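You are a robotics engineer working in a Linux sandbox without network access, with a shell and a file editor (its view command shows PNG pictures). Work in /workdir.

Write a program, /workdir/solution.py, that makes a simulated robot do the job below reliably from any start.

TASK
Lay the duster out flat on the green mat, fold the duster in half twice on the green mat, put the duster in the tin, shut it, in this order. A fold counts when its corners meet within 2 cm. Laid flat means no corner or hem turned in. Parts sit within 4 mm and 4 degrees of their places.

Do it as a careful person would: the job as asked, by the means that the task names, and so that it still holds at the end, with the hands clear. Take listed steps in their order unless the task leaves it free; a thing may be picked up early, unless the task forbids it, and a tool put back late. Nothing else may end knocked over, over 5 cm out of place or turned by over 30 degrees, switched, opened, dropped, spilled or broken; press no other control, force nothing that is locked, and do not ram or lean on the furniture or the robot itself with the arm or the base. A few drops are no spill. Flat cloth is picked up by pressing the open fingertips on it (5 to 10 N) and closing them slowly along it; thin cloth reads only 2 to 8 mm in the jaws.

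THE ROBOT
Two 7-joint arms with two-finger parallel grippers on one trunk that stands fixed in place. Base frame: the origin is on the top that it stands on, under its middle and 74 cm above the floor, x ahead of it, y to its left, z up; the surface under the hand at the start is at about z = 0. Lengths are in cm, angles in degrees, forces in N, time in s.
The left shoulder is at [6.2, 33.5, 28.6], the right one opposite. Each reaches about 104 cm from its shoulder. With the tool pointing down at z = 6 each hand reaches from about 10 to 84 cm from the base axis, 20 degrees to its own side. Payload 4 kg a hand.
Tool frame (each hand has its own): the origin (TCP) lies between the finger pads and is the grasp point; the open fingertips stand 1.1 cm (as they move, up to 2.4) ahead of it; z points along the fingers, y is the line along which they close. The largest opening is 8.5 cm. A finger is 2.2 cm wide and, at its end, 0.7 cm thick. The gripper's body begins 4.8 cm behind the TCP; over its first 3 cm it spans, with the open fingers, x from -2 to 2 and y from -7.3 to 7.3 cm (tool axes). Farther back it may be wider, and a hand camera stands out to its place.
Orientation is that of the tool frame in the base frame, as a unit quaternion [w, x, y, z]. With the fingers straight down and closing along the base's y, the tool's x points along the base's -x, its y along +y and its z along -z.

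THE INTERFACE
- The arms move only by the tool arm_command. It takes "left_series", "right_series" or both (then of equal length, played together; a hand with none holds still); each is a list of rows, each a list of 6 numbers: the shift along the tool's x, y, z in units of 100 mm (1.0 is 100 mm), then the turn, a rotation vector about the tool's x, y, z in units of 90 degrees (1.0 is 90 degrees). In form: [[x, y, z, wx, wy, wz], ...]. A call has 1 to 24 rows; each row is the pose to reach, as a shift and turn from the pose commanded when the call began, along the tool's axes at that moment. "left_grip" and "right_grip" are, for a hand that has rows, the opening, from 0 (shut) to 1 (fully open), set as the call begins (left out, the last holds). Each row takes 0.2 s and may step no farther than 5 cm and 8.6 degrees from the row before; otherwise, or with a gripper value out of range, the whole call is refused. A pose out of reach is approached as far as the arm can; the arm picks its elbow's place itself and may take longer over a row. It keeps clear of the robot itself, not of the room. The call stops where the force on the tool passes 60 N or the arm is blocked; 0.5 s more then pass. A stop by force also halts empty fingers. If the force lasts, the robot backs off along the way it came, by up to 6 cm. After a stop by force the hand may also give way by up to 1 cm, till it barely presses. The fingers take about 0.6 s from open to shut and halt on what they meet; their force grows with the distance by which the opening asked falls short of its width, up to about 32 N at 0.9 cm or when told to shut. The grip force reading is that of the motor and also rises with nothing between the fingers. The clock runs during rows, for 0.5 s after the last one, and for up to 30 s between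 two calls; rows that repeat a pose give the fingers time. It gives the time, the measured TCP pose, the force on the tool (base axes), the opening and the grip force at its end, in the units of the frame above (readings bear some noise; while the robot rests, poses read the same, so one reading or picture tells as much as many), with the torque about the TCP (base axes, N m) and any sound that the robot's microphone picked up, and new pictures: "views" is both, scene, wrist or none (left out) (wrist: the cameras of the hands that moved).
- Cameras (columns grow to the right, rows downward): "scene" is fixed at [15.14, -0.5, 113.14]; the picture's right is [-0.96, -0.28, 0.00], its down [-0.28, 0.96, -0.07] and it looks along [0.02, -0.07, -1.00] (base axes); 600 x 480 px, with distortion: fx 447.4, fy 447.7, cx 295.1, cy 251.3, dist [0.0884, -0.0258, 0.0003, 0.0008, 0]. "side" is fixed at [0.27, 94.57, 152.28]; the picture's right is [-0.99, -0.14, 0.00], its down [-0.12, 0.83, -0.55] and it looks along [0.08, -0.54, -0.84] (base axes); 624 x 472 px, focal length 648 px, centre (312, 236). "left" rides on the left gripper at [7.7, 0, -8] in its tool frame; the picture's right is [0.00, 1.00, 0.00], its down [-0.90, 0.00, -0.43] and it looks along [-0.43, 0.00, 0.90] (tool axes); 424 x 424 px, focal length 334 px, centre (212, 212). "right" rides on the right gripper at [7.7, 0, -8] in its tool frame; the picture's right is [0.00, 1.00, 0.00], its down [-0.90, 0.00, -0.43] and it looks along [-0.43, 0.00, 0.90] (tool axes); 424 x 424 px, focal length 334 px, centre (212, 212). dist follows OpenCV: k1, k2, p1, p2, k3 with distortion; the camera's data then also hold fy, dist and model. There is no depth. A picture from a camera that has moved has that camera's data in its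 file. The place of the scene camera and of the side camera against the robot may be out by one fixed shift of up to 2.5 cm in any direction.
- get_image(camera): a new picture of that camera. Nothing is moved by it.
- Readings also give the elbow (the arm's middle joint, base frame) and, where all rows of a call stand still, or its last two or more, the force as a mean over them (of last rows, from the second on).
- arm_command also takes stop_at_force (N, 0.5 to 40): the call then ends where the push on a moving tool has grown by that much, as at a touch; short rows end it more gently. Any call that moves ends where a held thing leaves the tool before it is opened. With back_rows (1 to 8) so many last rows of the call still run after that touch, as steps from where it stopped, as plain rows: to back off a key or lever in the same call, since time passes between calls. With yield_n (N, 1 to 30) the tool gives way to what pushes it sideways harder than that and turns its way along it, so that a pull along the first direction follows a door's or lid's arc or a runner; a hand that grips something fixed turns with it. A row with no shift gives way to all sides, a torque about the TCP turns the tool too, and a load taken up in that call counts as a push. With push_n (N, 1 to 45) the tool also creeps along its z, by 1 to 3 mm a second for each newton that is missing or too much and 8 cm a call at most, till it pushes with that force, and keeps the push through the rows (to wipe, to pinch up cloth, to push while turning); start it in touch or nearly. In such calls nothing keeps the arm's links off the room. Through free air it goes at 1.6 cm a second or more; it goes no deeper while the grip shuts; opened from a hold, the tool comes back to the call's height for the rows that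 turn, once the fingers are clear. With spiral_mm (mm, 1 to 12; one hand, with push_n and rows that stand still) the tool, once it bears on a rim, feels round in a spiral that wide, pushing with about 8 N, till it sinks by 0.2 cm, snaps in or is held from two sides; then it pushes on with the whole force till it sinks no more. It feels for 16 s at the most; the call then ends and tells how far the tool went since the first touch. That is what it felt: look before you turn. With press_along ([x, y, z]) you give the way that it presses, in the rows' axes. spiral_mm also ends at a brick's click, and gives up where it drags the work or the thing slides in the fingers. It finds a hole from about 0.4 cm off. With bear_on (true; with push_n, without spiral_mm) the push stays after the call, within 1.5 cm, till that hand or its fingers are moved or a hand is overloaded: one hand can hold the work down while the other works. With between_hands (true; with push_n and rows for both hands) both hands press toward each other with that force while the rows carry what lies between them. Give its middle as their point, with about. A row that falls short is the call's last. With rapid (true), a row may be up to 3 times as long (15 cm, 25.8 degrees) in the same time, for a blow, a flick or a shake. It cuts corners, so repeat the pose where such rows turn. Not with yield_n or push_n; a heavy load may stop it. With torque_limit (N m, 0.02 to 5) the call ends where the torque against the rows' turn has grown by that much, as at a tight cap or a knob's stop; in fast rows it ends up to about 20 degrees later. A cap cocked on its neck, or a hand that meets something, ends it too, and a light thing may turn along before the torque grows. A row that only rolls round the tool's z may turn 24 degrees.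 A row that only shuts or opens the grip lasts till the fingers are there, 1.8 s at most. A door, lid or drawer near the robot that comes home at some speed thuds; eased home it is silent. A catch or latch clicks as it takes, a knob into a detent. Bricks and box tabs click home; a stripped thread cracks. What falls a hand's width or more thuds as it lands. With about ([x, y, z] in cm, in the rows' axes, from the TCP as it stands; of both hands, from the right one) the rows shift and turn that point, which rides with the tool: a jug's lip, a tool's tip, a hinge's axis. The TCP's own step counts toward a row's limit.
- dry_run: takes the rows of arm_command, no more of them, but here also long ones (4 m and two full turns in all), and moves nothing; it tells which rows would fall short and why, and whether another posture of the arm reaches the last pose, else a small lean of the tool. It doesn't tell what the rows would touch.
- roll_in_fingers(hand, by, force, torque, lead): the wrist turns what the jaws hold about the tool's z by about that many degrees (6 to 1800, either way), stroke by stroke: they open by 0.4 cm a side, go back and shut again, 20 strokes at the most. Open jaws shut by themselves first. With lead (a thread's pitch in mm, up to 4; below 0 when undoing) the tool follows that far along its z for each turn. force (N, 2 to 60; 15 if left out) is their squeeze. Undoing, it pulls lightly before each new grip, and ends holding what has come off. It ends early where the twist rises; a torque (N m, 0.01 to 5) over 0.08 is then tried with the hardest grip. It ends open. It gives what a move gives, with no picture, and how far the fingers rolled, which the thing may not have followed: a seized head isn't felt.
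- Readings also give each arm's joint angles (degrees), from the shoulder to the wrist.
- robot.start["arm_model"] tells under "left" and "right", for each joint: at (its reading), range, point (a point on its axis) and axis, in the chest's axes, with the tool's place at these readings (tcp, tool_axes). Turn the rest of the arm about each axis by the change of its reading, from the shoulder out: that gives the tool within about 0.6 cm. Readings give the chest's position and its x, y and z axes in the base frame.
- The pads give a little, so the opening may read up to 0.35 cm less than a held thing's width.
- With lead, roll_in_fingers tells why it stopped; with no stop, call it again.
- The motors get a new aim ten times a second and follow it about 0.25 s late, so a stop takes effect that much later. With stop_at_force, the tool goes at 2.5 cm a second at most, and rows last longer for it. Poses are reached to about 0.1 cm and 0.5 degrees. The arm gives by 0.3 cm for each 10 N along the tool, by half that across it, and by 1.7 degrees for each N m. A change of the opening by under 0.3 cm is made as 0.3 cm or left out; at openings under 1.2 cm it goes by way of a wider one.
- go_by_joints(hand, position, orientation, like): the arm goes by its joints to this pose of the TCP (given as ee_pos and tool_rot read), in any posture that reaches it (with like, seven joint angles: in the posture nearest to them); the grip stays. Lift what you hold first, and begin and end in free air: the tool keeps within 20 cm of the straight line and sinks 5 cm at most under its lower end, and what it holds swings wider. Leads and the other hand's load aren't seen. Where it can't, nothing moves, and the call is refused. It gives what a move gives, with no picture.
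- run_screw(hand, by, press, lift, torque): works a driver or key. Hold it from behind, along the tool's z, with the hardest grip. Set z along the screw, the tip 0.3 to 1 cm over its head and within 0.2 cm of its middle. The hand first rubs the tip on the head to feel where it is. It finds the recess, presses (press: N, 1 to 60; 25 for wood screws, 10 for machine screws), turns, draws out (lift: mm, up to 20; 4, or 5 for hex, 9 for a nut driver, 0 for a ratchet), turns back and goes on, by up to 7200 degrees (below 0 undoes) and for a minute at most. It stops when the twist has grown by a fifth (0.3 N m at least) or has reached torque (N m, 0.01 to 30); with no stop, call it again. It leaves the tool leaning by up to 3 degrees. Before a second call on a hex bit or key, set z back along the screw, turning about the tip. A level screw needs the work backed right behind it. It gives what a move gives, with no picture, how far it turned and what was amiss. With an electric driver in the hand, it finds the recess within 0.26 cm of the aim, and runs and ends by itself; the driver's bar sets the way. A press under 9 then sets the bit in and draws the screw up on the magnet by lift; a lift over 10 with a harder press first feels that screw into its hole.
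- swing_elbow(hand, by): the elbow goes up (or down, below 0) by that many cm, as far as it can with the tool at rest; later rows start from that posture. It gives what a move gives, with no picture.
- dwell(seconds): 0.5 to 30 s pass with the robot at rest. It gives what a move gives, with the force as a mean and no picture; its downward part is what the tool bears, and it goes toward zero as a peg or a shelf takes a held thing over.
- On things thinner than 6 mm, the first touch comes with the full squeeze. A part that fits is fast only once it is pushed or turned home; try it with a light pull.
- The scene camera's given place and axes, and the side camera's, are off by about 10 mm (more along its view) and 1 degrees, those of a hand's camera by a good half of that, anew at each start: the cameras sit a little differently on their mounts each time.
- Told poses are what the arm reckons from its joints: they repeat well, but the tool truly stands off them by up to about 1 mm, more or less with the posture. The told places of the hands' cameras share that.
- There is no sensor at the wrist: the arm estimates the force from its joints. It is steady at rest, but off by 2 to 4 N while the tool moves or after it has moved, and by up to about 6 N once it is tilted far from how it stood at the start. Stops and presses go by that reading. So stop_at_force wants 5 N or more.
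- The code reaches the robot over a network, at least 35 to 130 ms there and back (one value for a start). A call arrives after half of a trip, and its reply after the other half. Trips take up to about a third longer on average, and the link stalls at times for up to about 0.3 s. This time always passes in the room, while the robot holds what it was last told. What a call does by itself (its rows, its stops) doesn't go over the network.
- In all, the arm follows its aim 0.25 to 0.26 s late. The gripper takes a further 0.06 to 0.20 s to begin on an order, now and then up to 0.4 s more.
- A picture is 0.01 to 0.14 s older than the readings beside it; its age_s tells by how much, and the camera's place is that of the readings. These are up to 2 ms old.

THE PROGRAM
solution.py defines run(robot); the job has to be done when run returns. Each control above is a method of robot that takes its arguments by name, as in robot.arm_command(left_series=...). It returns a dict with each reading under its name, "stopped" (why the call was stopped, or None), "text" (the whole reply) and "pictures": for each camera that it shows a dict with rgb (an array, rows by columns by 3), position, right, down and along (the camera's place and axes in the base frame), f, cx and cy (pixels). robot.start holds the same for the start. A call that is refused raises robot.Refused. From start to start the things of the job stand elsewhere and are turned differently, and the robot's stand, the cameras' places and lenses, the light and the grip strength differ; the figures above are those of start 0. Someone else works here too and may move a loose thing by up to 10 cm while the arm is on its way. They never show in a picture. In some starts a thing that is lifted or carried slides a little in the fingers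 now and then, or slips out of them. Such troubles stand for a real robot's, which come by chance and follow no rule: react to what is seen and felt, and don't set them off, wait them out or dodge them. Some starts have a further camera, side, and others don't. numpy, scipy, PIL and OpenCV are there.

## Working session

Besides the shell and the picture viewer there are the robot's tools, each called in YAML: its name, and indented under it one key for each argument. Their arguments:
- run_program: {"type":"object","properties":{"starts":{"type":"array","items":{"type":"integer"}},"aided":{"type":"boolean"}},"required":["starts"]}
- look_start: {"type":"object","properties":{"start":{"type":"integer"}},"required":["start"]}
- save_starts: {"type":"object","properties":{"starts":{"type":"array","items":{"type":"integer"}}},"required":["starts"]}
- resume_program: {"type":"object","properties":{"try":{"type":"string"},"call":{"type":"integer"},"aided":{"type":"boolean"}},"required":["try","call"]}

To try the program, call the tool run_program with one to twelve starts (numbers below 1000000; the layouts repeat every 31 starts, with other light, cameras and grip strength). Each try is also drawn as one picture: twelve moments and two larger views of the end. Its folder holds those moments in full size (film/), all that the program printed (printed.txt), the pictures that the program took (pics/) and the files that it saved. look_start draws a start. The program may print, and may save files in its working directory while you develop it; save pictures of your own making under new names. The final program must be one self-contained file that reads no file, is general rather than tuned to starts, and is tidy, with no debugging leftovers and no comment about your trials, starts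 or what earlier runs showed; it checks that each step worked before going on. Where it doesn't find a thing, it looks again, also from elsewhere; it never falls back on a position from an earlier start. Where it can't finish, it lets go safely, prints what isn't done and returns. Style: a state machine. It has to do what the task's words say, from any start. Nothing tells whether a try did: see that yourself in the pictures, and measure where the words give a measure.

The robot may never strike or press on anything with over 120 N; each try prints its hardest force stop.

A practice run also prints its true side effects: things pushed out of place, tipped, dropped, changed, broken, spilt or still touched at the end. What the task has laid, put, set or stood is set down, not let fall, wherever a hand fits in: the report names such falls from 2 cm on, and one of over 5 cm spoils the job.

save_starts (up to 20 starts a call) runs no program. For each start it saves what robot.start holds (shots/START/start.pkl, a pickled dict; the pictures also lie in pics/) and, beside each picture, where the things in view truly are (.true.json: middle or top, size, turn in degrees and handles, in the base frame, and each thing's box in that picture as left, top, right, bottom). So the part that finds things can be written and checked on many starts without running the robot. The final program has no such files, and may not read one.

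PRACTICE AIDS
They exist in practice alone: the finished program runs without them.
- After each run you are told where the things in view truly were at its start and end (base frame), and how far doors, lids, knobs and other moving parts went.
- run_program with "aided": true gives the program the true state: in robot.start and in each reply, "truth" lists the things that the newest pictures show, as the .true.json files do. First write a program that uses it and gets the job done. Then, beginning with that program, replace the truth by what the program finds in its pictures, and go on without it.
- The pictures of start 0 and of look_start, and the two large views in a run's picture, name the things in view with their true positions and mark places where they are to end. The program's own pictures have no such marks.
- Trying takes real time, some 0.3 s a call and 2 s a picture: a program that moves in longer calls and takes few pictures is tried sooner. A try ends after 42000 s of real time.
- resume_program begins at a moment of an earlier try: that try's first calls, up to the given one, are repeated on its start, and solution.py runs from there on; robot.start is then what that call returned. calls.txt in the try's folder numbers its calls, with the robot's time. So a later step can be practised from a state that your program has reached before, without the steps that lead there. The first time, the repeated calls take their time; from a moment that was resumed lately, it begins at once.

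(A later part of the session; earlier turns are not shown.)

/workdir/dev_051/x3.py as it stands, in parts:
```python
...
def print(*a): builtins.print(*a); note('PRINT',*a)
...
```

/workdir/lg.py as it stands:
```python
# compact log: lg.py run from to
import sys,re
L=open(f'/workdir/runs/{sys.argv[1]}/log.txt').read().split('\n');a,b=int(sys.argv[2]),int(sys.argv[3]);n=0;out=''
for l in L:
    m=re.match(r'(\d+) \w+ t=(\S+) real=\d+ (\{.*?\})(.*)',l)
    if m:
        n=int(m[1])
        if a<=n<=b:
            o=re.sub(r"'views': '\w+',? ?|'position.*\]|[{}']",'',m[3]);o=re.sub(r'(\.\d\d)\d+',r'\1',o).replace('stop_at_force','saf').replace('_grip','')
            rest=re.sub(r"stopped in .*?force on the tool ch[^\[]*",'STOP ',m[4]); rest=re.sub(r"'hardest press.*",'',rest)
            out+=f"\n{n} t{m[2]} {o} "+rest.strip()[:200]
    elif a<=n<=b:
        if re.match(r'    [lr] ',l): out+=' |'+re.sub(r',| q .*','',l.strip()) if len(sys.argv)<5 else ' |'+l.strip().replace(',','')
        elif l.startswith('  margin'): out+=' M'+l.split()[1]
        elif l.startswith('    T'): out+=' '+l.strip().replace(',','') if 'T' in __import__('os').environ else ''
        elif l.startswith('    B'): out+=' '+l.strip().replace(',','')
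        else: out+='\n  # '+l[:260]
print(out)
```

```bash
cd /workdir; cat dev/core.py dev/eyes.py
```

```text
from collections import namedtuple
from itertools import product

import cv2
import numpy as np
from scipy.ndimage import gaussian_filter1d, maximum_filter1d
from scipy.optimize import least_squares, minimize
from scipy.spatial.transform import Rotation as Rot

# ---------------------------------------------------------------- geometry

HANDS = ("left", "right")
OTHER = {"left": "right", "right": "left"}
SHOULDER = {"left": np.array([6.0, 33.0, 28.6]), "right": np.array([6.0, -33.0, 28.6])}
UPPER_ARM, FOREARM, WRIST_TO_TCP = 42.1, 31.5, 31.0
JOINT_SIGNS = np.array([-1, 1, 1, 1, 1, 1, 1])
TCP_TO_TIP = 2.3
FULL_OPENING, FINGER, FINGER_LINK = 8.5, 0.7, 5.7
SAFE_GAP = 2.5
UP = np.array([0, 0, 1.0, 0, 0, 0])

# Balls that enclose the hand: x, y, z in the tool frame, and radius.
HAND_BALLS = np.array([
    [0, 1.8, 0.6, 1.3], [0, -1.8, 0.6, 1.3], [0, 2.4, -2.2, 1.7], [0, -2.4, -2.2, 1.7],
    [0, 4.6, -6.3, 2.5], [0, -4.6, -6.3, 2.5], [0, 0, -6.3, 2.8], [0, 0, -11, 4.4], [-4.2, 0, -10.5, 2.6],
    [7.9, 0, -9.3, 2.2], [4.8, 2.6, -15, 2.7], [4.8, -2.6, -15, 2.7],
    [0, 0, -17.5, 4.3], [0, 0, -24, 4.3], [0, 0, -31, 5.5]])

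# The robot's fixed parts as rods: one end, other end, radius.
FIXED_RODS = [((6, 33, 0), (6, 33, 16), 4.8), ((6, -33, 0), (6, -33, 16), 4.8),
              ((6, 33, 16), (6, 33, 29), 6.2), ((6, -33, 16), (6, -33, 29), 6.2),
              ((0, 0, -1), (0, 0, 0), 5.6), ((0, 0, 0), (0, 0, 9), 3.2), ((6.6, -2.2, 12), (6.6, 2.2, 12), 1.5),
              ((6.6, 2.2, 12), (-10, 2.2, 12), 1.5), ((6.6, -2.2, 12), (-10, -2.2, 12), 1.5),
              ((0, 0, 12), (-16, 0, 74), 2.8)]


def unit(deg):
    return np.array([np.cos(np.radians(deg)), np.sin(np.radians(deg))])


def heading(v):
    return np.degrees(np.arctan2(v[1], v[0]))


def nearest(angle, to, period=360):
    return to + (angle - to + period / 2) % period - period / 2


def dist(a, b):
    return float(np.linalg.norm(np.asarray(a, float) - b))


def pose(xy, z, yaw, lean=0.0, toward=0.0):
    """Fingertip place, heading of the hand's camera side, and lean of the hand's body."""
    return np.r_[xy[0], xy[1], z, yaw, lean * unit(toward)]


def turned(p, xy, turn):
    """Pose p, taken level to another place and turned about the upright."""
    return pose(xy, p[2], p[3] + turn, np.hypot(*p[4:]), heading(p[4:]) + turn)


def lean_matrix(p):
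    return Rot.from_rotvec(np.c_[-p[:, 5], p[:, 4], np.zeros(len(p))], degrees=True).as_matrix()


def frames(poses):
    """TCP places and tool rotations of poses."""
    p = np.atleast_2d(poses)
    turn = Rot.from_euler("z", p[:, 3:4], degrees=True).as_matrix() * [1, -1, -1]
    rot = lean_matrix(p) @ turn
    return p[:, :3] - TCP_TO_TIP * rot[:, :, 2], rot


def posture(hand, poses):
    """Elbow-up joint angles (degrees, signs of the left arm), elbows and wrists of poses."""
    tcp, rot = frames(poses)
    wrist = tcp - WRIST_TO_TCP * rot[:, :, 2]
    v = wrist - SHOULDER[hand]
    span = np.linalg.norm(v, axis=1)
    swing = np.arctan2(v[:, 1], v[:, 0])
    bend = np.arccos(np.clip((span**2 - UPPER_ARM**2 - FOREARM**2) / (2 * UPPER_ARM * FOREARM), -1, 1))
    lift = np.arccos(v[:, 2] / span) - np.arctan2(FOREARM * np.sin(bend), UPPER_ARM + FOREARM * np.cos(bend))
    upper = Rot.from_euler("ZY", np.c_[swing, lift]).as_matrix()[:, :, 2]
    m = Rot.from_euler("ZY", np.c_[swing, lift + bend]).as_matrix().transpose(0, 2, 1) @ (rot * [-1, -1, 1])
    angles = np.c_[-swing, lift, 0 * lift, bend, np.arctan2(m[:, 1, 2], m[:, 0, 2]),
                   np.arccos(np.clip(m[:, 2, 2], -1, 1)), np.arctan2(m[:, 2, 1], -m[:, 2, 0])]
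    angles = np.degrees(angles)
    angles[:, 6] = nearest(angles[:, 6], -angles[:, 0] - np.atleast_2d(poses)[:, 3])
    return angles, SHOULDER[hand] + UPPER_ARM * upper, wrist


def foresee(hand, angles, poses):
    """Joint angles and elbows along poses, each reached with the least motion of the joints, as the arm does it."""
    q, course = np.radians(angles) * JOINT_SIGNS, []
    for wrist, goal in zip(posture(hand, poses)[2], frames(poses)[1] * [-1, -1, 1]):
        for _ in range(2):
            rot, axes = np.eye(3), []
            for k, angle in enumerate(q):
                axes.append(rot[:, 2 - k % 2])
                rot = Rot.from_rotvec(angle * axes[-1]).as_matrix() @ rot
            elbow, fore = SHOULDER[hand] + UPPER_ARM * axes[2], FOREARM * axes[4]
            levers = [elbow + fore - SHOULDER[hand]] * 3 + [fore] + [0 * fore] * 3
            error = np.r_[wrist - elbow - fore, Rot.from_matrix(goal @ rot.T).as_rotvec()]
            q = q + np.linalg.pinv(np.c_[np.cross(axes, levers), axes].T) @ error
        course.append(np.r_[np.degrees(q) * JOINT_SIGNS, elbow])
    return np.hsplit(np.array(course), [7])


def unwound(hand, poses):
    """Poses with their yaw counted so that the last joint is within half a turn of its middle."""
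    p = np.array(poses, float)
    p[..., 3] += 360 * np.round(posture(hand, p)[0][:, 6] / 360).reshape(p.shape[:-1])
    return p


def roll_excess(hand, xy, yaw):
    """By how much an upright hand's yaw has to change for its last joint to stay well within range."""
    roll = posture(hand, pose(xy, 10, yaw))[0][0, 6]
    return roll - np.clip(roll, -155, 155)


def joint_margin(hand, poses):
    """Degrees left to the nearest joint limit or awkward posture."""
    q = posture(hand, poses)[0]
    return np.min([141 - q[:, 3], q[:, 3] - 15, q[:, 5] - 8, 114 - q[:, 5],
                   170 - abs(q[:, 6]), 110 - abs(q[:, 4])], axis=0)


def balls_round(hand, tcp, rot, elbow):
    """Centres (pose, ball, xyz) and radii of balls round the hand, forearm and upper arm."""
    wrist = tcp - WRIST_TO_TCP * rot[:, :, 2]
    parts = [tcp[:, None] + np.einsum("nij,bj->nbi", rot, HAND_BALLS[:, :3]),
             np.stack([wrist + (elbow - wrist) * t for t in (0.25, 0.5, 0.75, 1)], 1),
             np.stack([elbow + (SHOULDER[hand] - elbow) * t for t in (0.2, 0.4, 0.6)], 1)]
    return np.concatenate(parts, 1), np.r_[HAND_BALLS[:, 3], 4.5, 4.5, 5.5, 6.5, 6.0, 5.5, 5.5]


def arm_balls(hand, poses, elbow=None):
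    return balls_round(hand, *frames(poses), posture(hand, poses)[1] if elbow is None else np.atleast_2d(elbow))


def swept_balls(hand, stops):
    """Balls round the arm while its joints turn evenly from one set of angles to the next."""
    q = np.linspace(stops[:-1], stops[1:], 20).reshape(-1, 7) * JOINT_SIGNS
    upper = Rot.from_euler("ZYZ", q[:, :3], degrees=True)
    fore = upper * Rot.from_euler("YZ", q[:, 3:5], degrees=True)
    rot = (fore * Rot.from_euler("YZ", q[:, 5:], degrees=True)).as_matrix() * [-1, -1, 1]
    elbow = SHOULDER[hand] + upper.apply([0, 0, UPPER_ARM])
    return balls_round(hand, elbow + fore.apply([0, 0, FOREARM]) + WRIST_TO_TCP * rot[:, :, 2], rot, elbow)


def rod_distance(points, a, b):
    a, ab = np.asarray(a, float), np.subtract(b, a)
    t = np.clip((points - a) @ ab / (ab @ ab), 0, 1)
    return np.linalg.norm(points - a - t[..., None] * ab, axis=-1)


def ball_gap(first, second):
    (a, ra), (b, rb) = first, second
    gaps = np.linalg.norm(a[:, :, None] - b[:, None], axis=-1) - ra[:, None] - rb
    return gaps.min(axis=(1, 2))


class Rect:
    """A rectangle that lies level, with the height of its top."""

    def __init__(self, centre, yaw, size, top=0.0):
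        self.centre, self.yaw, self.top = np.array(centre[:2], float), float(yaw), top
        self.size = np.broadcast_to(np.asarray(size, float), 2)

    def axes(self):
        return np.array([unit(self.yaw), unit(self.yaw + 90)])

    def at(self, u, v):
        return self.centre + np.array([u, v]) @ self.axes()

    def facing(self, yaw):
        """The same rectangle, with its first axis the one nearest to yaw."""
        quarters = round((nearest(self.yaw, yaw, 90) - self.yaw) / 90)
        return Rect(self.centre, self.yaw + 90 * quarters, np.roll(self.size, quarters), self.top)

    def corners(self):
        return np.array([self.at(*(self.size / 2 * s)) for s in ((1, 1), (-1, 1), (-1, -1), (1, -1))])

    def rim(self, count=3):
        """Points round the outline, so many to a side."""
        corners = self.corners()
        return np.vstack([np.linspace(a, b, count, endpoint=False) for a, b in zip(corners, np.roll(corners, -1, 0))])

    def outside(self, xy):
        """Signed distance of points from the outline, below zero inside."""
        d = abs((np.asarray(xy)[..., :2] - self.centre) @ self.axes().T) - self.size / 2
        return np.linalg.norm(np.maximum(d, 0), axis=-1) + np.minimum(d.max(axis=-1), 0)

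    def gap(self, points):
        return np.hypot(np.maximum(self.outside(points), 0), np.maximum(points[..., 2] - self.top, 0))


def clearance(hand, poses, boxes=()):
    """Smallest gap of the arm to the table, the robot's fixed parts, its own upper arm and boxes."""
    centres, radii = arm_balls(hand, poses)
    n = len(HAND_BALLS)
    gaps = [(centres[:, 2:, 2] - radii[2:]).min(1) + 1.0,
            ball_gap((centres[:, :n - 1], radii[:n - 1]), (centres[:, -3:], radii[-3:]))]
    gaps += [(rod_distance(centres[:, :-2], a, b) - r - radii[:-2]).min(1) for a, b, r in FIXED_RODS]
    gaps += [(box.gap(centres) - radii).min(1) for box in boxes]
    return np.min(gaps, axis=0)


def room_for(hand, poses, boxes, other=None):
    """Gap (cm) of poses to everything, the other arm's balls included; limits count as gaps."""
    gaps = [clearance(hand, poses, boxes), 1 + joint_margin(hand, poses) / 3,
            (56 - np.linalg.norm(np.atleast_2d(poses)[:, 4:], axis=1)) / 4]
    if other is not None:
        gaps.append(ball_gap(arm_balls(hand, poses), other))
    return np.min(gaps, axis=0)


SWERVES = np.array([(0, 0, 0, yaw, x, y) for yaw in range(-40, 41, 20) for x in range(-40, 41, 8)
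                    for y in range(-40, 41, 8) if np.hypot(x, y) <= 42], float)
SWERVE_COST = ((SWERVES / [1, 1, 1, 40, 24, 24])**2).sum(1)
SWERVE_STEP = (SWERVES[:, None, 3:] - SWERVES[:, 3:]) / [20, 8, 8]
SWERVE_STEP = np.where(abs(SWERVE_STEP).max(-1) > 1, np.inf, 0.4 * (SWERVE_STEP**2).sum(-1))


def swerve(hand, poses, boxes, other, fixed_end):
    """Leans and turns the hand along a fingertip path as little as keeps the arm clear."""
    cost, came_from = np.where(SWERVE_COST == 0, 0, np.inf), []
    for i in range(1, len(poses)):
        beside = other and (other[0][[min(i, len(other[0]) - 1)]], other[1])
        room = room_for(hand, poses[i] + SWERVES, boxes, beside)
        total = cost[:, None] + SWERVE_STEP
        came_from.append(total.argmin(0))
        cost = total.min(0) + SWERVE_COST + 3 * np.maximum(SAFE_GAP - room, 0)**2
    chosen = [SWERVE_COST.argmin() if fixed_end else cost.argmin()]
    for back in came_from[::-1]:
        chosen.append(back[chosen[-1]])
    offsets = SWERVES[chosen[::-1]]
    offsets[1:-1] = (offsets[:-2] + 2 * offsets[1:-1] + offsets[2:]) / 4
    return poses + offsets


# ---------------------------------------------------------------- looking

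class Eyes:
    """Takes pictures, from wherever a thing can be seen best."""

    def __init__(self, robot, arms):
        self.robot, self.arms = robot, arms
        self.gains = {name: white_gains(p["rgb"]) for name, p in robot.start["pictures"].items()}
        self.fixes = {name: np.zeros(6) for name in self.gains}

    def hiding(self, but=None):
        """Balls round the robot's parts, except for one hand."""
        parts = [FIXED_BALLS]
        for hand in HANDS:
            centres, radii = self.arms.balls(hand)
            first = len(HAND_BALLS) if hand == but else 0
            parts.append((centres[0, first:], radii[first:]))
        return np.vstack([c for c, _ in parts]), np.hstack([r for _, r in parts])

    def snap(self, camera, close=False):
        if camera in HANDS:
            self.arms.hold([camera], 1, views="wrist")
            picture, opening = self.arms.reading["pictures"][camera], self.arms.width(camera)
        else:
            picture, opening = self.robot.get_image(camera=camera)["pictures"][camera], None
        return Sight(picture, self.gains[camera], self.fixes[camera], ((), ()) if close else self.hiding(camera), opening)

    def viewpoint(self, hand, xy, height, reach, yaw=None):
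        """The pose from which a hand's camera best sees a round place on the table."""
        poses = np.array([pose((0, 0), 0, y, lean, y) for y in range(0, 360, 15) for lean in (-32, -20, -8, 4, 16)])
        tcp, rot = frames(poses)
        eye, aim = tcp + rot @ CAMERA_PLACE, rot @ CAMERA_AIM
        wanted = np.r_[xy[:2], 0] + aim * height / aim[:, 2:]
        poses[:, :3] = wanted - eye
        poses = unwound(hand, poses)
        ring = np.array([np.r_[xy[:2] + reach * unit(a), 0] for a in range(0, 360, 30)])
        other = self.arms.balls(OTHER[hand])
        centres, radii = np.vstack([FIXED_BALLS[0], other[0][0]]), np.r_[FIXED_BALLS[1], other[1]]
        hidden = [np.mean([(rod_distance(centres, e, p) < radii).any() for p in ring]) for e in wanted]
        here = self.arms.where(hand)
        turn = abs(poses[:, 3] - here[3]) / 150 if yaw is None else abs(nearest(poses[:, 3], yaw) - yaw) / 30
        cost = (2 * np.maximum(SAFE_GAP + 1 - room_for(hand, poses, self.arms.boxes, other), 0) + turn
                + 3 * np.array(hidden) + np.degrees(np.arccos(-aim[:, 2])) / 20
                + np.maximum(abs(posture(hand, poses)[0][:, 6]) - 130, 0) / 10)
        return poses[cost.argmin()]

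    def look(self, hand, xy, height, reach=10.0, yaw=None):
        self.arms.travel(hand, self.viewpoint(hand, xy, height, reach, yaw), grip={hand: FULL_OPENING})
        return self.snap(hand)
```

```bash
cd /workdir; for s in 447 452 459 458; do echo == $s; n=$(grep -n -m1 "^PRINT" runs/051_start$s/log.txt | cut -d: -f1); sed -n "$((n-12)),$((n+3))p" runs/051_start$s/log.txt | grep -v "^    [BT]" | cut -c1-250; done; echo; for d in runs/05[01]_start* runs/049_start*; do awk -v d=$d '/^STATE/{st=$2} st=="stow" && /^== pinch/{f=1;n=0} f && /^    r/{n++; if(n<=4){s=$0; sub(/.* q /,"",s); sub(/ e .*/,"",s); o=o s}} END{gsub(/ /,"",o); print substr(d,6),o}' $d/log.txt; done
```

```text
== 447
  margin 6.8 at 0 of 9 {'right': [25.0, 24.0, 19.0, -2.0, 0.0, 0.0]}
196 arm_ t=413.0 real=1924 {'views': 'both'}  
    r [24.77, 23.96, 21.31] F [-0.5, -0.4, 0.8] w 0.56 27.2 q [50, 55, -59, 57, -135, -88, 82] e [29, -7, 53]
  margin 7.9 at 13 of 14 {'right': [50.0, 3.0, 19.0, 90.0, 0.0, 0.0]}
197 arm_ t=416.7 real=1968 {'views': 'both'}  ['right hand out of reach, approached as far as the arm can: row 13 (row 13: joint 6, 7 at its end (1 is at the shoulder); short by 0.8 cm and 2.0 degrees)']
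    r [47.68, 5.08, 21.24] F [-2.0, 0.4, 0.5] w 0.52 26.6 q [17, 79, -115, 67, -90, -118, 175] e [46, -22, 37]
PRINT stow: the hands were stopped on their way
>> let_go [.]
198 arm_ t=417.6 real=1977 {'left_grip': 0.29411764705882354}  
    l [19.99, 61.98, 33.32] F [2.1, -3.3, 0.3] w 2.41 0.0 q [-57, 2, 8, 100, 0, 78, 5] e [6, 34, 71]
== 452
  margin 6.6 at 0 of 9 {'right': [24.0, 22.0, 19.0, 0.0, 0.0, 0.0]}
196 arm_ t=409.4 real=1803 {'views': 'both'}  
    r [24.4, 21.86, 21.36] F [0.8, -0.7, -2.1] w 1.2 25.9 q [46, 54, -63, 63, -134, -86, 81] e [30, -9, 54]
  margin 7.4 at 14 of 15 {'right': [51.0, 1.0, 19.0, 90.0, 0.0, 0.0]}
197 arm_ t=413.2 real=1835 {'views': 'both'}  ['right hand out of reach, approached as far as the arm can: row 14 (row 14: joint 6, 7 at its end (1 is at the shoulder); short by 0.7 cm and 2.0 degrees)']
    r [48.17, 2.86, 21.42] F [0.6, 0.7, -1.4] w 1.01 20.6 q [14, 79, -115, 69, -92, -118, 175] e [46, -25, 37]
PRINT stow: the hands were stopped on their way
>> let_go [.]
198 arm_ t=414.0 real=1841 {'left_grip': 0.29411764705882354}  
    l [19.99, 61.97, 33.36] F [0.4, -0.7, -1.0] w 2.39 0.1 q [-44, 2, 21, 100, 0, 78, 5] e [6, 34, 71]
== 459
  margin 6.6 at 0 of 9 {'right': [25.0, 24.0, 19.0, -0.0, 0.0, 0.0]}
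209 arm_ t=429.6 real=1818 {'views': 'both'}  
    r [24.54, 23.7, 21.34] F [-0.5, -0.2, -1.8] w 0.75 37.4 q [48, 57, -66, 58, -130, -90, 81] e [30, -7, 52]
  margin 7.1 at 18 of 19 {'right': [51.0, -12.0, 19.0, 90.0, -0.0, -0.0]}
210 arm_ t=434.1 real=1865 {'views': 'both'}  ['right hand out of reach, approached as far as the arm can: row 18 (row 18: joint 6, 7 at its end (1 is at the shoulder); short by 1.3 cm and 3.0 degrees)']
    r [48.53, -9.06, 21.4] F [-1.0, -0.2, -0.1] w 0.55 29.5 q [-3, 79, -117, 85, -100, -118, 175] e [47, -36, 37]
PRINT stow: the hands were stopped on their way
>> let_go [.]
211 arm_ t=435.0 real=1874 {'left_grip': 0.29411764705882354}  
    l [20.0, 62.02, 33.3] F [-0.9, 0.5, 0.0] w 2.45 0.1 q [-44, 1, 20, 100, 0, 78, 5] e [6, 34, 71]
== 458
    r [10.6, 7.14, 2.91] F [0.2, 3.5, 1.9] M [-0.04, -0.15, -0.06] w 0.23 28.7 q [60, 42, -19, 112, -2, 30, 104] e [21, -9, 60]
278 arm_ t=610.4 real=2951 {}  
    r [10.6, 7.11, 2.91] F [0.2, 3.6, 2.1] w 0.23 28.9 q [60, 42, -19, 112, -2, 30, 104] e [21, -9, 60]
279 arm_ t=611.2 real=2956 {}  
    r [10.55, 6.98, 3.43] F [-0.2, 1.8, -1.3] w 0.21 29.1 q [59, 41, -20, 112, -2, 31, 104] e [21, -9, 60]
== pinch [. right [10.2, 7.1, 0.6, 176.8, 14.0, -0.8] 4.00 7.00] -> True
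280 arm_ t=612.3 real=2962 {}  
    r [10.73, 7.0, 3.79] F [-0.4, 1.1, -0.4] w 0.21 29.0 q [54, 43, -23, 111, -4, 33, 108] e [23, -10, 60]
>> take [. left [26.2, 8.1, 0.3, 3.8, -2.0, -0.1] Tip([31.2, 7.2] 139 q0.39) [1.70 4.00 7.00 45.00 3.70 0.00 10]]
281 go_b t=619.2 real=3001 {'hand': 'left', 'position': [23.072267702467272, 35.03751752741118, 29.80453942868149]}  
    l [23.08, 35.1, 29.81] F [0.5, 0.0, 0.9] w 2.37 0.1 q [-7, -19, 0, 123, 0, 75, -25] e [-8, 32, 68]
282 go_by_joints REFUSED it found no way there; nothing moved
PRINT spread: the left hand does not get through
>> let_go [.]
283 arm_ t=620.7 real=3011 {'left_grip': 0.29411764705882354}  
    l [23.08, 35.1, 29.81] F [0.5, 0.0, 0.9] w 2.37 0.1 q [-8, -19, 0, 123, 0, 75, -25] e [-8, 32, 68]

050_start406 [78,41,16,65,-10,76,-67][50,22,15,98,-6,61,-18][50,22,15,98,-6,61,-18][59,31,12,91,-7,59,-30]
050_start407 [57,46,-16,99,16,24,-84][58,41,-17,93,14,42,-82][63,36,-18,92,12,48,-86][62,36,-18,92,12,48,-86][58,48,-16,94,16,27,-83][60,44,-16,87,13,45,-82][65,38,-16,88,12,50,-86][65,38,-16,87,12,51,-86][67,50,-14,47,11,84,-80][13,19,-26,105,10,58,-3][13,19,-26,105,10,58,-2][29,23,-27,108,13,52,-22]
050_start408 [81,41,21,65,-14,76,-61][52,31,26,86,-14,67,-36][52,31,26,86,-14,67,-36][55,44,25,69,-18,71,-43]
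050_start410 [69,41,-5,64,4,75,-74][35,36,-10,74,6,70,-23][35,36,-10,74,6,70,-23][46,44,-9,67,7,70,-33]
050_start411 
050_start412 [72,41,4,63,-3,76,-70][34,23,-3,96,1,61,0][34,23,-3,96,2,61,0][47,27,-5,97,3,56,-16]
050_start413 [65,42,-14,64,10,75,-78][23,24,-20,96,9,62,-24][23,24,-20,96,9,62,-24][37,32,-19,92,12,58,-38]
050_start414 [64,42,-14,63,9,76,-78][22,24,-23,97,11,61,-14][22,24,-23,97,11,61,-14][37,29,-23,97,13,56,-30]
050_start415 [64,42,-14,63,9,76,-78][20,27,-18,91,9,64,-25][20,27,-17,91,9,64,-25][33,35,-17,85,11,61,-37]
050_start416 [67,42,-9,63,6,76,-76][36,34,-5,77,3,69,-54][36,34,-5,77,3,69,-54][43,48,-4,57,3,74,-60]
050_start417 [67,41,-10,64,7,75,-75][31,28,-20,89,10,64,-8][31,28,-20,89,10,64,-8][44,33,-22,90,13,60,-23]
050_start421 [74,42,8,62,-5,76,-70][45,40,8,66,-5,74,-39][45,40,8,66,-5,74,-39][51,54,7,45,-6,81,-47]
051_start437 
051_start438 [86,46,33,60,-23,80,-58][44,21,30,101,-12,61,31][44,21,30,101,-12,61,31][59,22,27,109,-12,53,14]
051_start439 [72,41,2,65,-1,74,-71][18,31,-18,83,11,67,52][18,31,-18,83,11,67,52][22,23,-20,106,10,52,42]
051_start442 [86,46,32,59,-22,81,-58][43,35,12,76,-7,70,59][43,35,12,76,-7,70,58][54,25,10,101,-5,54,48]
051_start443 
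051_start445 [47,54,-62,62,-134,-86,81][-20,52,-85,94,-128,-84,146][-20,52,-85,94,-128,-84,146][-6,52,-80,99,-127,-76,130]
051_start447 [50,55,-59,57,-135,-88,82][17,79,-115,67,-90,-118,175][17,78,-116,66,-92,-118,175][17,78,-116,66,-92,-118,175][48,45,20,57,-14,79,-40][38,40,-3,67,2,73,50][38,40,-3,67,2,73,49][48,32,-3,88,2,60,37]
051_start451 [49,56,-61,58,-134,-88,82][-5,78,-118,88,-102,-118,175][-4,77,-118,87,-102,-118,175][-5,77,-118,87,-102,-118,175]
051_start452 [46,54,-63,63,-134,-86,81][14,79,-115,69,-92,-118,175][14,77,-115,69,-93,-118,175][14,77,-115,69,-93,-118,175]
051_start458 [86,46,32,60,-23,80,-58][39,25,24,94,-11,64,44][39,25,24,94,-11,64,44][55,22,22,108,-10,52,27]
051_start459 [48,57,-66,58,-130,-90,81][-3,79,-117,85,-100,-118,175][-3,77,-117,84,-101,-118,175][-3,77,-117,84,-101,-118,175]
051_start462 [82,42,22,65,-14,76,-63][35,33,2,78,-1,69,57][35,33,2,78,-1,69,56][44,25,1,101,-1,54,48]
049_start372 
049_start377 [66,41,-10,64,7,75,-76][32,29,-5,85,3,66,-51][32,29,-5,85,3,66,-51][40,43,-6,68,4,69,-58]
049_start378 [59,44,-26,63,18,77,-83][10,19,-32,105,12,59,-31][10,20,-31,105,12,59,-31][27,29,-31,100,17,56,-49]
049_start380 [68,42,-7,64,4,75,-75][48,26,-2,90,1,64,-66][48,26,-2,90,2,64,-66][53,42,-2,71,1,68,-71]
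049_start382 
049_start386 
049_start389 [71,41,0,63,-1,75,-70][40,17,2,105,0,58,-30][40,17,2,105,0,58,-30][50,28,-1,96,0,56,-42]
049_start390 [80,42,20,64,-13,76,-62][52,40,21,68,-14,75,-32][52,40,21,68,-14,75,-32][56,54,19,47,-16,81,-42]
049_start391 [62,42,-19,64,13,75,-81][21,10,-18,114,4,56,-41][21,10,-18,114,4,56,-42][35,23,-20,106,9,52,-58]
049_start392 
049_start393 [71,41,-1,64,1,75,-73][29,24,-10,94,4,62,3][29,24,-10,94,4,62,4][42,27,-11,98,6,56,-12]
049_start398 [64,43,-16,62,11,76,-80][23,20,-23,103,9,59,-26][24,20,-23,103,9,59,-27][39,28,-23,99,12,56,-42]
```

```bash
cd /workdir; cat > t55.py <<'E'
# stretches in which a wrist is flipped
import sys,glob,re,ast
for R in sys.argv[1:]:
  for d in sorted(glob.glob(f'runs/{R}_start*')):
    st=None;n=0;fl={'l':None,'r':None};out=[];last=''
    for l in open(d+'/log.txt'):
        if l.startswith('STATE'): st=l.split()[1]
        if l.startswith('>> '): last=l.split()[1]
        m=re.match(r'(\d+) (\w+) t=',l)
        if m: n=int(m[1]); kind=m[2]
        m=re.match(r'    ([lr]) .* q (\[.*?\])',l)
        if m:
            q=ast.literal_eval(m[2]); h=m[1]
            if q[5]<0 and fl[h] is None: fl[h]=f'{h}:{n}({st},{last})'
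            if q[5]>0 and fl[h]: out.append(f'{fl[h]}-{n}({st},{kind})'); fl[h]=None
    print(d[5:8],d[14:],*out,*[v+'-END' for v in fl.values() if v])
E
python3 t55.py 049 050 051
```

```text
049 372 r:215(fold_twice,scoop)-END
049 377 r:171(fold_twice,scoop)-176(put_back,go_b)
049 378
049 380 r:171(fold_twice,scoop)-176(put_back,go_b)
049 382 r:185(fold_twice,scoop)-209(fold_twice,arm_)
049 386 r:176(fold_twice,scoop)-181(make_room,go_b)
049 389 r:147(fold_twice,scoop)-176(put_back,go_b)
049 390
049 391 r:170(fold_twice,scoop)-175(put_back,go_b)
049 392 r:185(fold_twice,scoop)-215(put_back,go_b)
049 393 r:172(fold_twice,scoop)-177(put_back,go_b)
049 398 r:149(fold_twice,scoop)-173(fold_twice,arm_)
050 406 r:187(fold_twice,scoop)-211(fold_twice,arm_)
050 407
050 408
050 410 r:172(fold_twice,scoop)-202(put_back,go_b)
050 411 r:271(fold_twice,scoop)-295(fold_twice,arm_)
050 412 r:186(fold_twice,scoop)-214(check_folds,go_b)
050 413
050 414
050 415 r:179(fold_twice,scoop)-184(put_back,go_b)
050 416 r:169(fold_twice,scoop)-174(put_back,go_b)
050 417 r:173(fold_twice,scoop)-178(put_back,go_b)
050 421 r:183(fold_twice,scoop)-190(put_back,go_b)
051 437 r:164(fold_twice,scoop)-213(spread,go_b) r:385(fold_twice,scoop)-409(fold_twice,arm_)
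051 438 r:263(spread,release)-264(spread,go_b) r:477(fold_twice,scoop)-END
051 439 r:146(fold_twice,scoop)-179(stow,go_b) r:374(spread,tug)-379(spread,go_b)
051 442
051 443
051 445 r:172(fold_twice,scoop)-END
051 447 r:171(fold_twice,scoop)-201(stow,go_b)
051 451 r:180(fold_twice,scoop)-END
051 452 r:174(fold_twice,scoop)-201(stow,go_b)
051 458
051 459 r:160(fold_twice,scoop)-END
051 462 r:413(fold_twice,scoop)-420(unfold,go_b)
```

```bash
cd /workdir; R=1 A=22,16,18 python3 st.py 385 5 051_start437:100-190 051_start447:100-185 051_start462:330-430 051_start437:330-420
```

```text
(no output)
```

View /workdir/m.png

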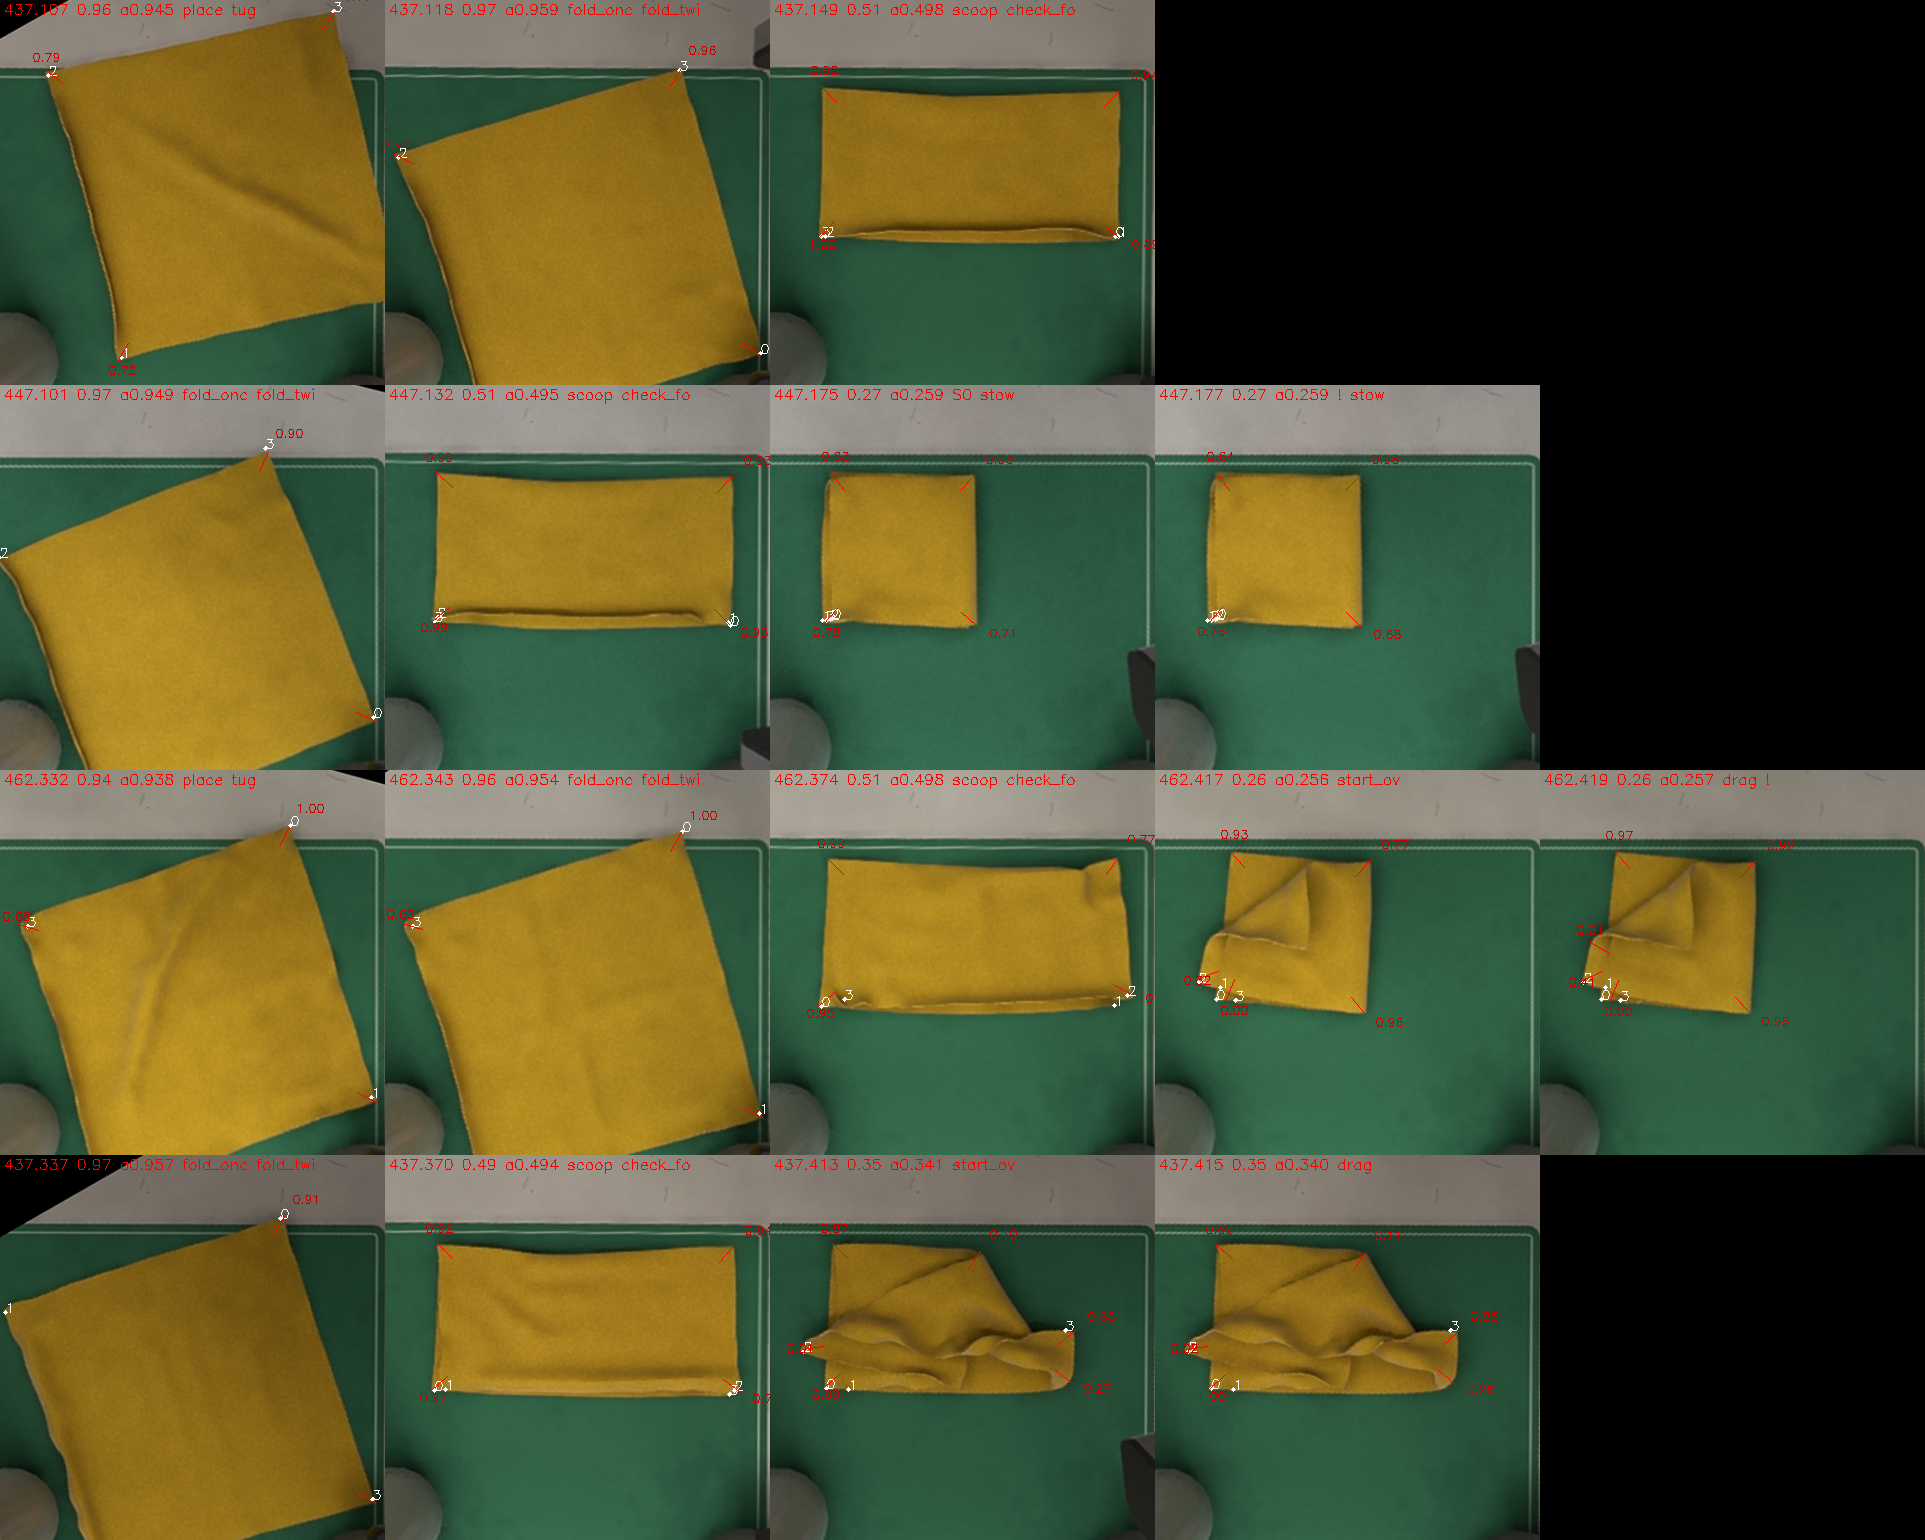

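```bash
cd /workdir; python3 lg.py 051_start437 149 194 | grep -v margin | cut -c1-175 | awk '/^    [lr]/{sub(/ q \[.*/,"")} {print}' | sed 's/real=[0-9]*//; s/\([0-9]\.[0-9][0-9]\)[0-9]*/\1/g' | tail -n +1 | head -130; R=1 A=22,16,18 python3 st.py 500 3 051_start437:185-200
```

```text
149 t329.8   |r [25.17 9.93 37.81] F [0.3 1.1 -2.2] w 8.53 0.0 B tin [54.2 -9.5 2.5] 89.0 0 B tin lid [31.8 -34.5 1.8] 77.0 0
  # == find_duster [.] -> Outline(a0.49 open1.00 [Tip([31.5, 1.3] 139 q0.82) Tip([31.8, 29.1] -137 q0.96) Tip([17.7, 29.4] -45 q0.74) Tip([17.6, 1.2] 50 q0.96)])
  # == misfit [R([24.35, 15.22] 89.2 [27.8, 14.1] t0.0)] -> [0.47 0.24]
  # >> scoop [. R([24.35, 15.22] 89.2 [27.8, 14.1] t0.0) 9.30] M5.7
150 t332.7 right: 0.82  |r [24.91 -9.25 11.54] F [-1.8 0.0 -1.6] w 6.99 0.0 M0.6
151 t338.6 left: 0.42  |l [30.49 2.09 13.71] F [1.4 -1.1 -0.7] w 3.63 0.0 M0.5
152 t339.3   |l [30.48 2.14 13.7] F [1.5 -1.2 -0.8] w 3.63 0.1 B tin [54.2 -9.5 2.5] 89.0 0 B tin lid [31.8 -34.5 1.8] 77.0 0
  # == hover [. left [30.3, 2.3, 0.5, -0.8, -0.0, -3.3] 3.60] -> Outline(a0.09 open0.48 [Tip([31.2, 1.5] 137 q0.93)])
  # == differs [] -> False M0.9
153 t341.2 left: 0.42  |l [30.27 2.41 3.78] F [1.0 -1.4 0.2] w 3.63 0.1
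154 t342.7 saf: 5 STOP |l [30.32 2.31 2.59] F [0.1 -0.6 1.9] w 3.63 0.3
155 t343.7 push_n: 7.7  |l [30.32 2.3 2.58] F [-1.5 -0.5 7.8] M [0.05 0.16 -0.07] w 3.63 0.6
156 t344.9 left: np.float64(0.33), push_n: 7.7  |l [30.34 2.47 2.66] F [-1.6 -3.2 6.8] M [0.07 0.01 -0.13] w 2.92 1.0
157 t346.0 left: np.float64(0.25), push_n: 7.7  |l [30.36 2.88 2.69] F [-0.2 -2.1 8.2] M [0.02 0.05 -0.05] w 2.16 0.9
158 t347.7 left: np.float64(0.16), push_n: 7.7  |l [30.39 3.34 2.74] F [1.6 -1.9 8.2] M [0.25 0.12 -0.03] w 1.41 0.3
159 t348.9 left: 0.05, push_n: 4.2  |l [30.38 3.68 2.79] F [1.3 -2.6 3.1] M [0.29 0.05 0.02] w 0.44 1.9
160 t350.1 left: 0.0, push_n: 3.2  |l [30.42 3.74 2.79] F [-1.4 -1.6 3.8] M [0.07 0.2 0.01] w 0.23 28.7
161 t350.9   |l [30.42 3.74 2.79] F [-1.3 -1.7 4.0] w 0.23 29.2
162 t351.7   |l [30.51 3.83 3.29] F [1.3 -0.1 0.6] w 0.23 28.8
  # == pinch [. left [30.3, 2.5, 0.5, -0.8, -0.0, -3.3] 3.60 7.50 89.17] -> True M3.1
163 t355.2   |l [29.78 6.54 7.83] F [-0.6 0.1 -0.4] w 0.23 29.1 M2.8
164 t360.6 saf: 15  |r [24.97 0.5 4.86] F [-0.9 -0.7 -1.4] w 6.99 0.1 M0.4
165 t363.2 saf: 15  |r [25.06 5.55 4.77] F [-0.6 -0.7 -1.4] w 6.99 0.1 M0.0
166 t365.4   |l [30.65 5.27 4.45] F [0.3 0.8 1.1] w 0.23 28.8 |r [24.44 6.1 4.91] F [-0.7 -0.4 -2.2] w 6.99 0.1 B tin [54.2 -9.5 2.5] 89.0 0 B tin lid [31.8 -34.5 1.8] 77.0 0 
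167 t366.6 right: 0.52  |r [25.0 5.0 4.32] F [-1.0 0.0 -2.4] w 4.51 0.0 M-0.4
168 t367.8 right: 0.29  |r [24.94 4.19 3.72] F [0.6 0.1 -1.3] w 2.52 0.2 M-0.0
169 t369.1 right: 0.15  |r [25.04 3.73 3.38] F [0.2 1.4 -1.3] w 1.32 0.4 M0.2
170 t370.8 right: 0.08  |r [25.04 3.45 3.07] F [0.2 1.8 -2.6] w 0.71 0.1 M0.6
171 t371.9 saf: 8 stopped in row 4 (right hand): the held thing left the tool; the commanded pose is now the measured one |r [23.5 3.51 3.14] F [1.1 0.9 -1.0] w 0.71 0.0
172 t373.1 right: 0.15  |r [23.48 3.51 3.14] F [1.2 0.8 -0.9] w 1.32 0.1 M-0.0
173 t374.1 right: 0.15  |r [25.06 3.76 3.36] F [-1.5 1.1 -2.7] w 1.32 0.1 M0.2
174 t375.2 right: 0.05  |r [24.97 3.43 3.07] F [-0.7 0.5 -1.2] w 0.48 0.5 M0.6
175 t377.0 saf: 8  |r [22.53 3.41 3.02] F [0.5 0.4 -0.7] w 0.48 0.1
176 t378.2 right: 0.15  |r [22.53 3.41 3.02] F [0.6 0.4 -0.6] w 1.28 0.1 M-0.0
177 t379.5 right: 0.15  |r [25.0 3.69 3.3] F [-0.4 1.0 -1.0] w 1.28 0.1 M0.3
178 t380.7 right: 0.04  |r [25.04 3.41 3.03] F [-0.8 0.7 -1.5] w 0.36 0.8 M0.6
179 t382.2 saf: 8  |r [22.54 3.46 2.99] F [0.8 0.8 -3.4] w 0.36 0.7
180 t383.4 right: 0.15  |r [22.53 3.46 2.98] F [0.0 0.7 -3.6] w 1.28 0.1
181 t384.8 left: 0.28  |l [30.67 5.31 4.47] F [0.4 0.7 0.7] w 2.44 0.1
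182 t386.4   |l [32.66 11.12 14.07] F [0.7 0.5 -1.2] w 2.44 0.1
183 t387.6 right: 0.0  |r [22.5 3.36 2.98] F [-0.2 0.1 -2.8] w 0.23 28.7
184 t389.1   |l [32.66 11.13 18.13] F [0.5 0.2 1.9] w 2.44 0.0
185 t393.8 hand: left,   |l [34.36 36.65 39.78] F [0.7 0.3 -0.3] w 2.44 0.0
186 t396.5 hand: left,   |l [19.99 62.04 33.27] F [0.4 -1.3 -0.3] w 2.44 0.1
187 t397.3   |l [20.0 62.05 33.29] F [0.5 -1.3 -0.3] w 2.44 0.1 M2.6
188 t402.6   |r [22.67 25.02 4.21] F [0.7 0.2 -1.0] w 0.23 29.1
189 t404.2 right: 0.39  |r [22.69 25.0 4.24] F [-0.6 1.3 -2.0] w 3.44 0.1 M4.9
190 t408.4   |r [22.83 26.0 14.16] F [-0.5 1.5 -0.6] w 3.44 0.1
  # STATE check_folds after call 190 t 408.4 M4.7
191 t410.6 right: 1.0  |r [19.44 20.88 37.83] F [-1.1 2.4 -1.4] w 8.53 0.0
192 t411.4   |r [19.44 20.88 37.84] F [-1.2 2.5 -1.6] w 8.53 0.0 B tin [54.2 -9.5 2.5] 89.0 0 B tin lid [31.8 -34.5 1.8] 77.0 0
  # == find_duster [.] -> Outline(a0.31 open1.00 [Tip([31.8, 18.5] 135 q0.71) Tip([31.4, 35.8] -135 q0.99) Tip([19.6, 36.5] -77 q0.06) Tip([17.4, 18.9] 44 q0.96)])
  # == misfit [R([24.59, 25.82] -0.7 [14.1, 14.1] t0.0)] -> [0.25 3.53]
  # >> start_over [. unfold]
  # STATE unfold after call 192 t 411.4
  # 193 go_by_joints REFUSED it found no way there; nothing moved
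194 t413.2 right: 1.0  |r [20.09 24.73 37.81] F [0.5 -0.6 -1.5] w 8.53 0.1
```

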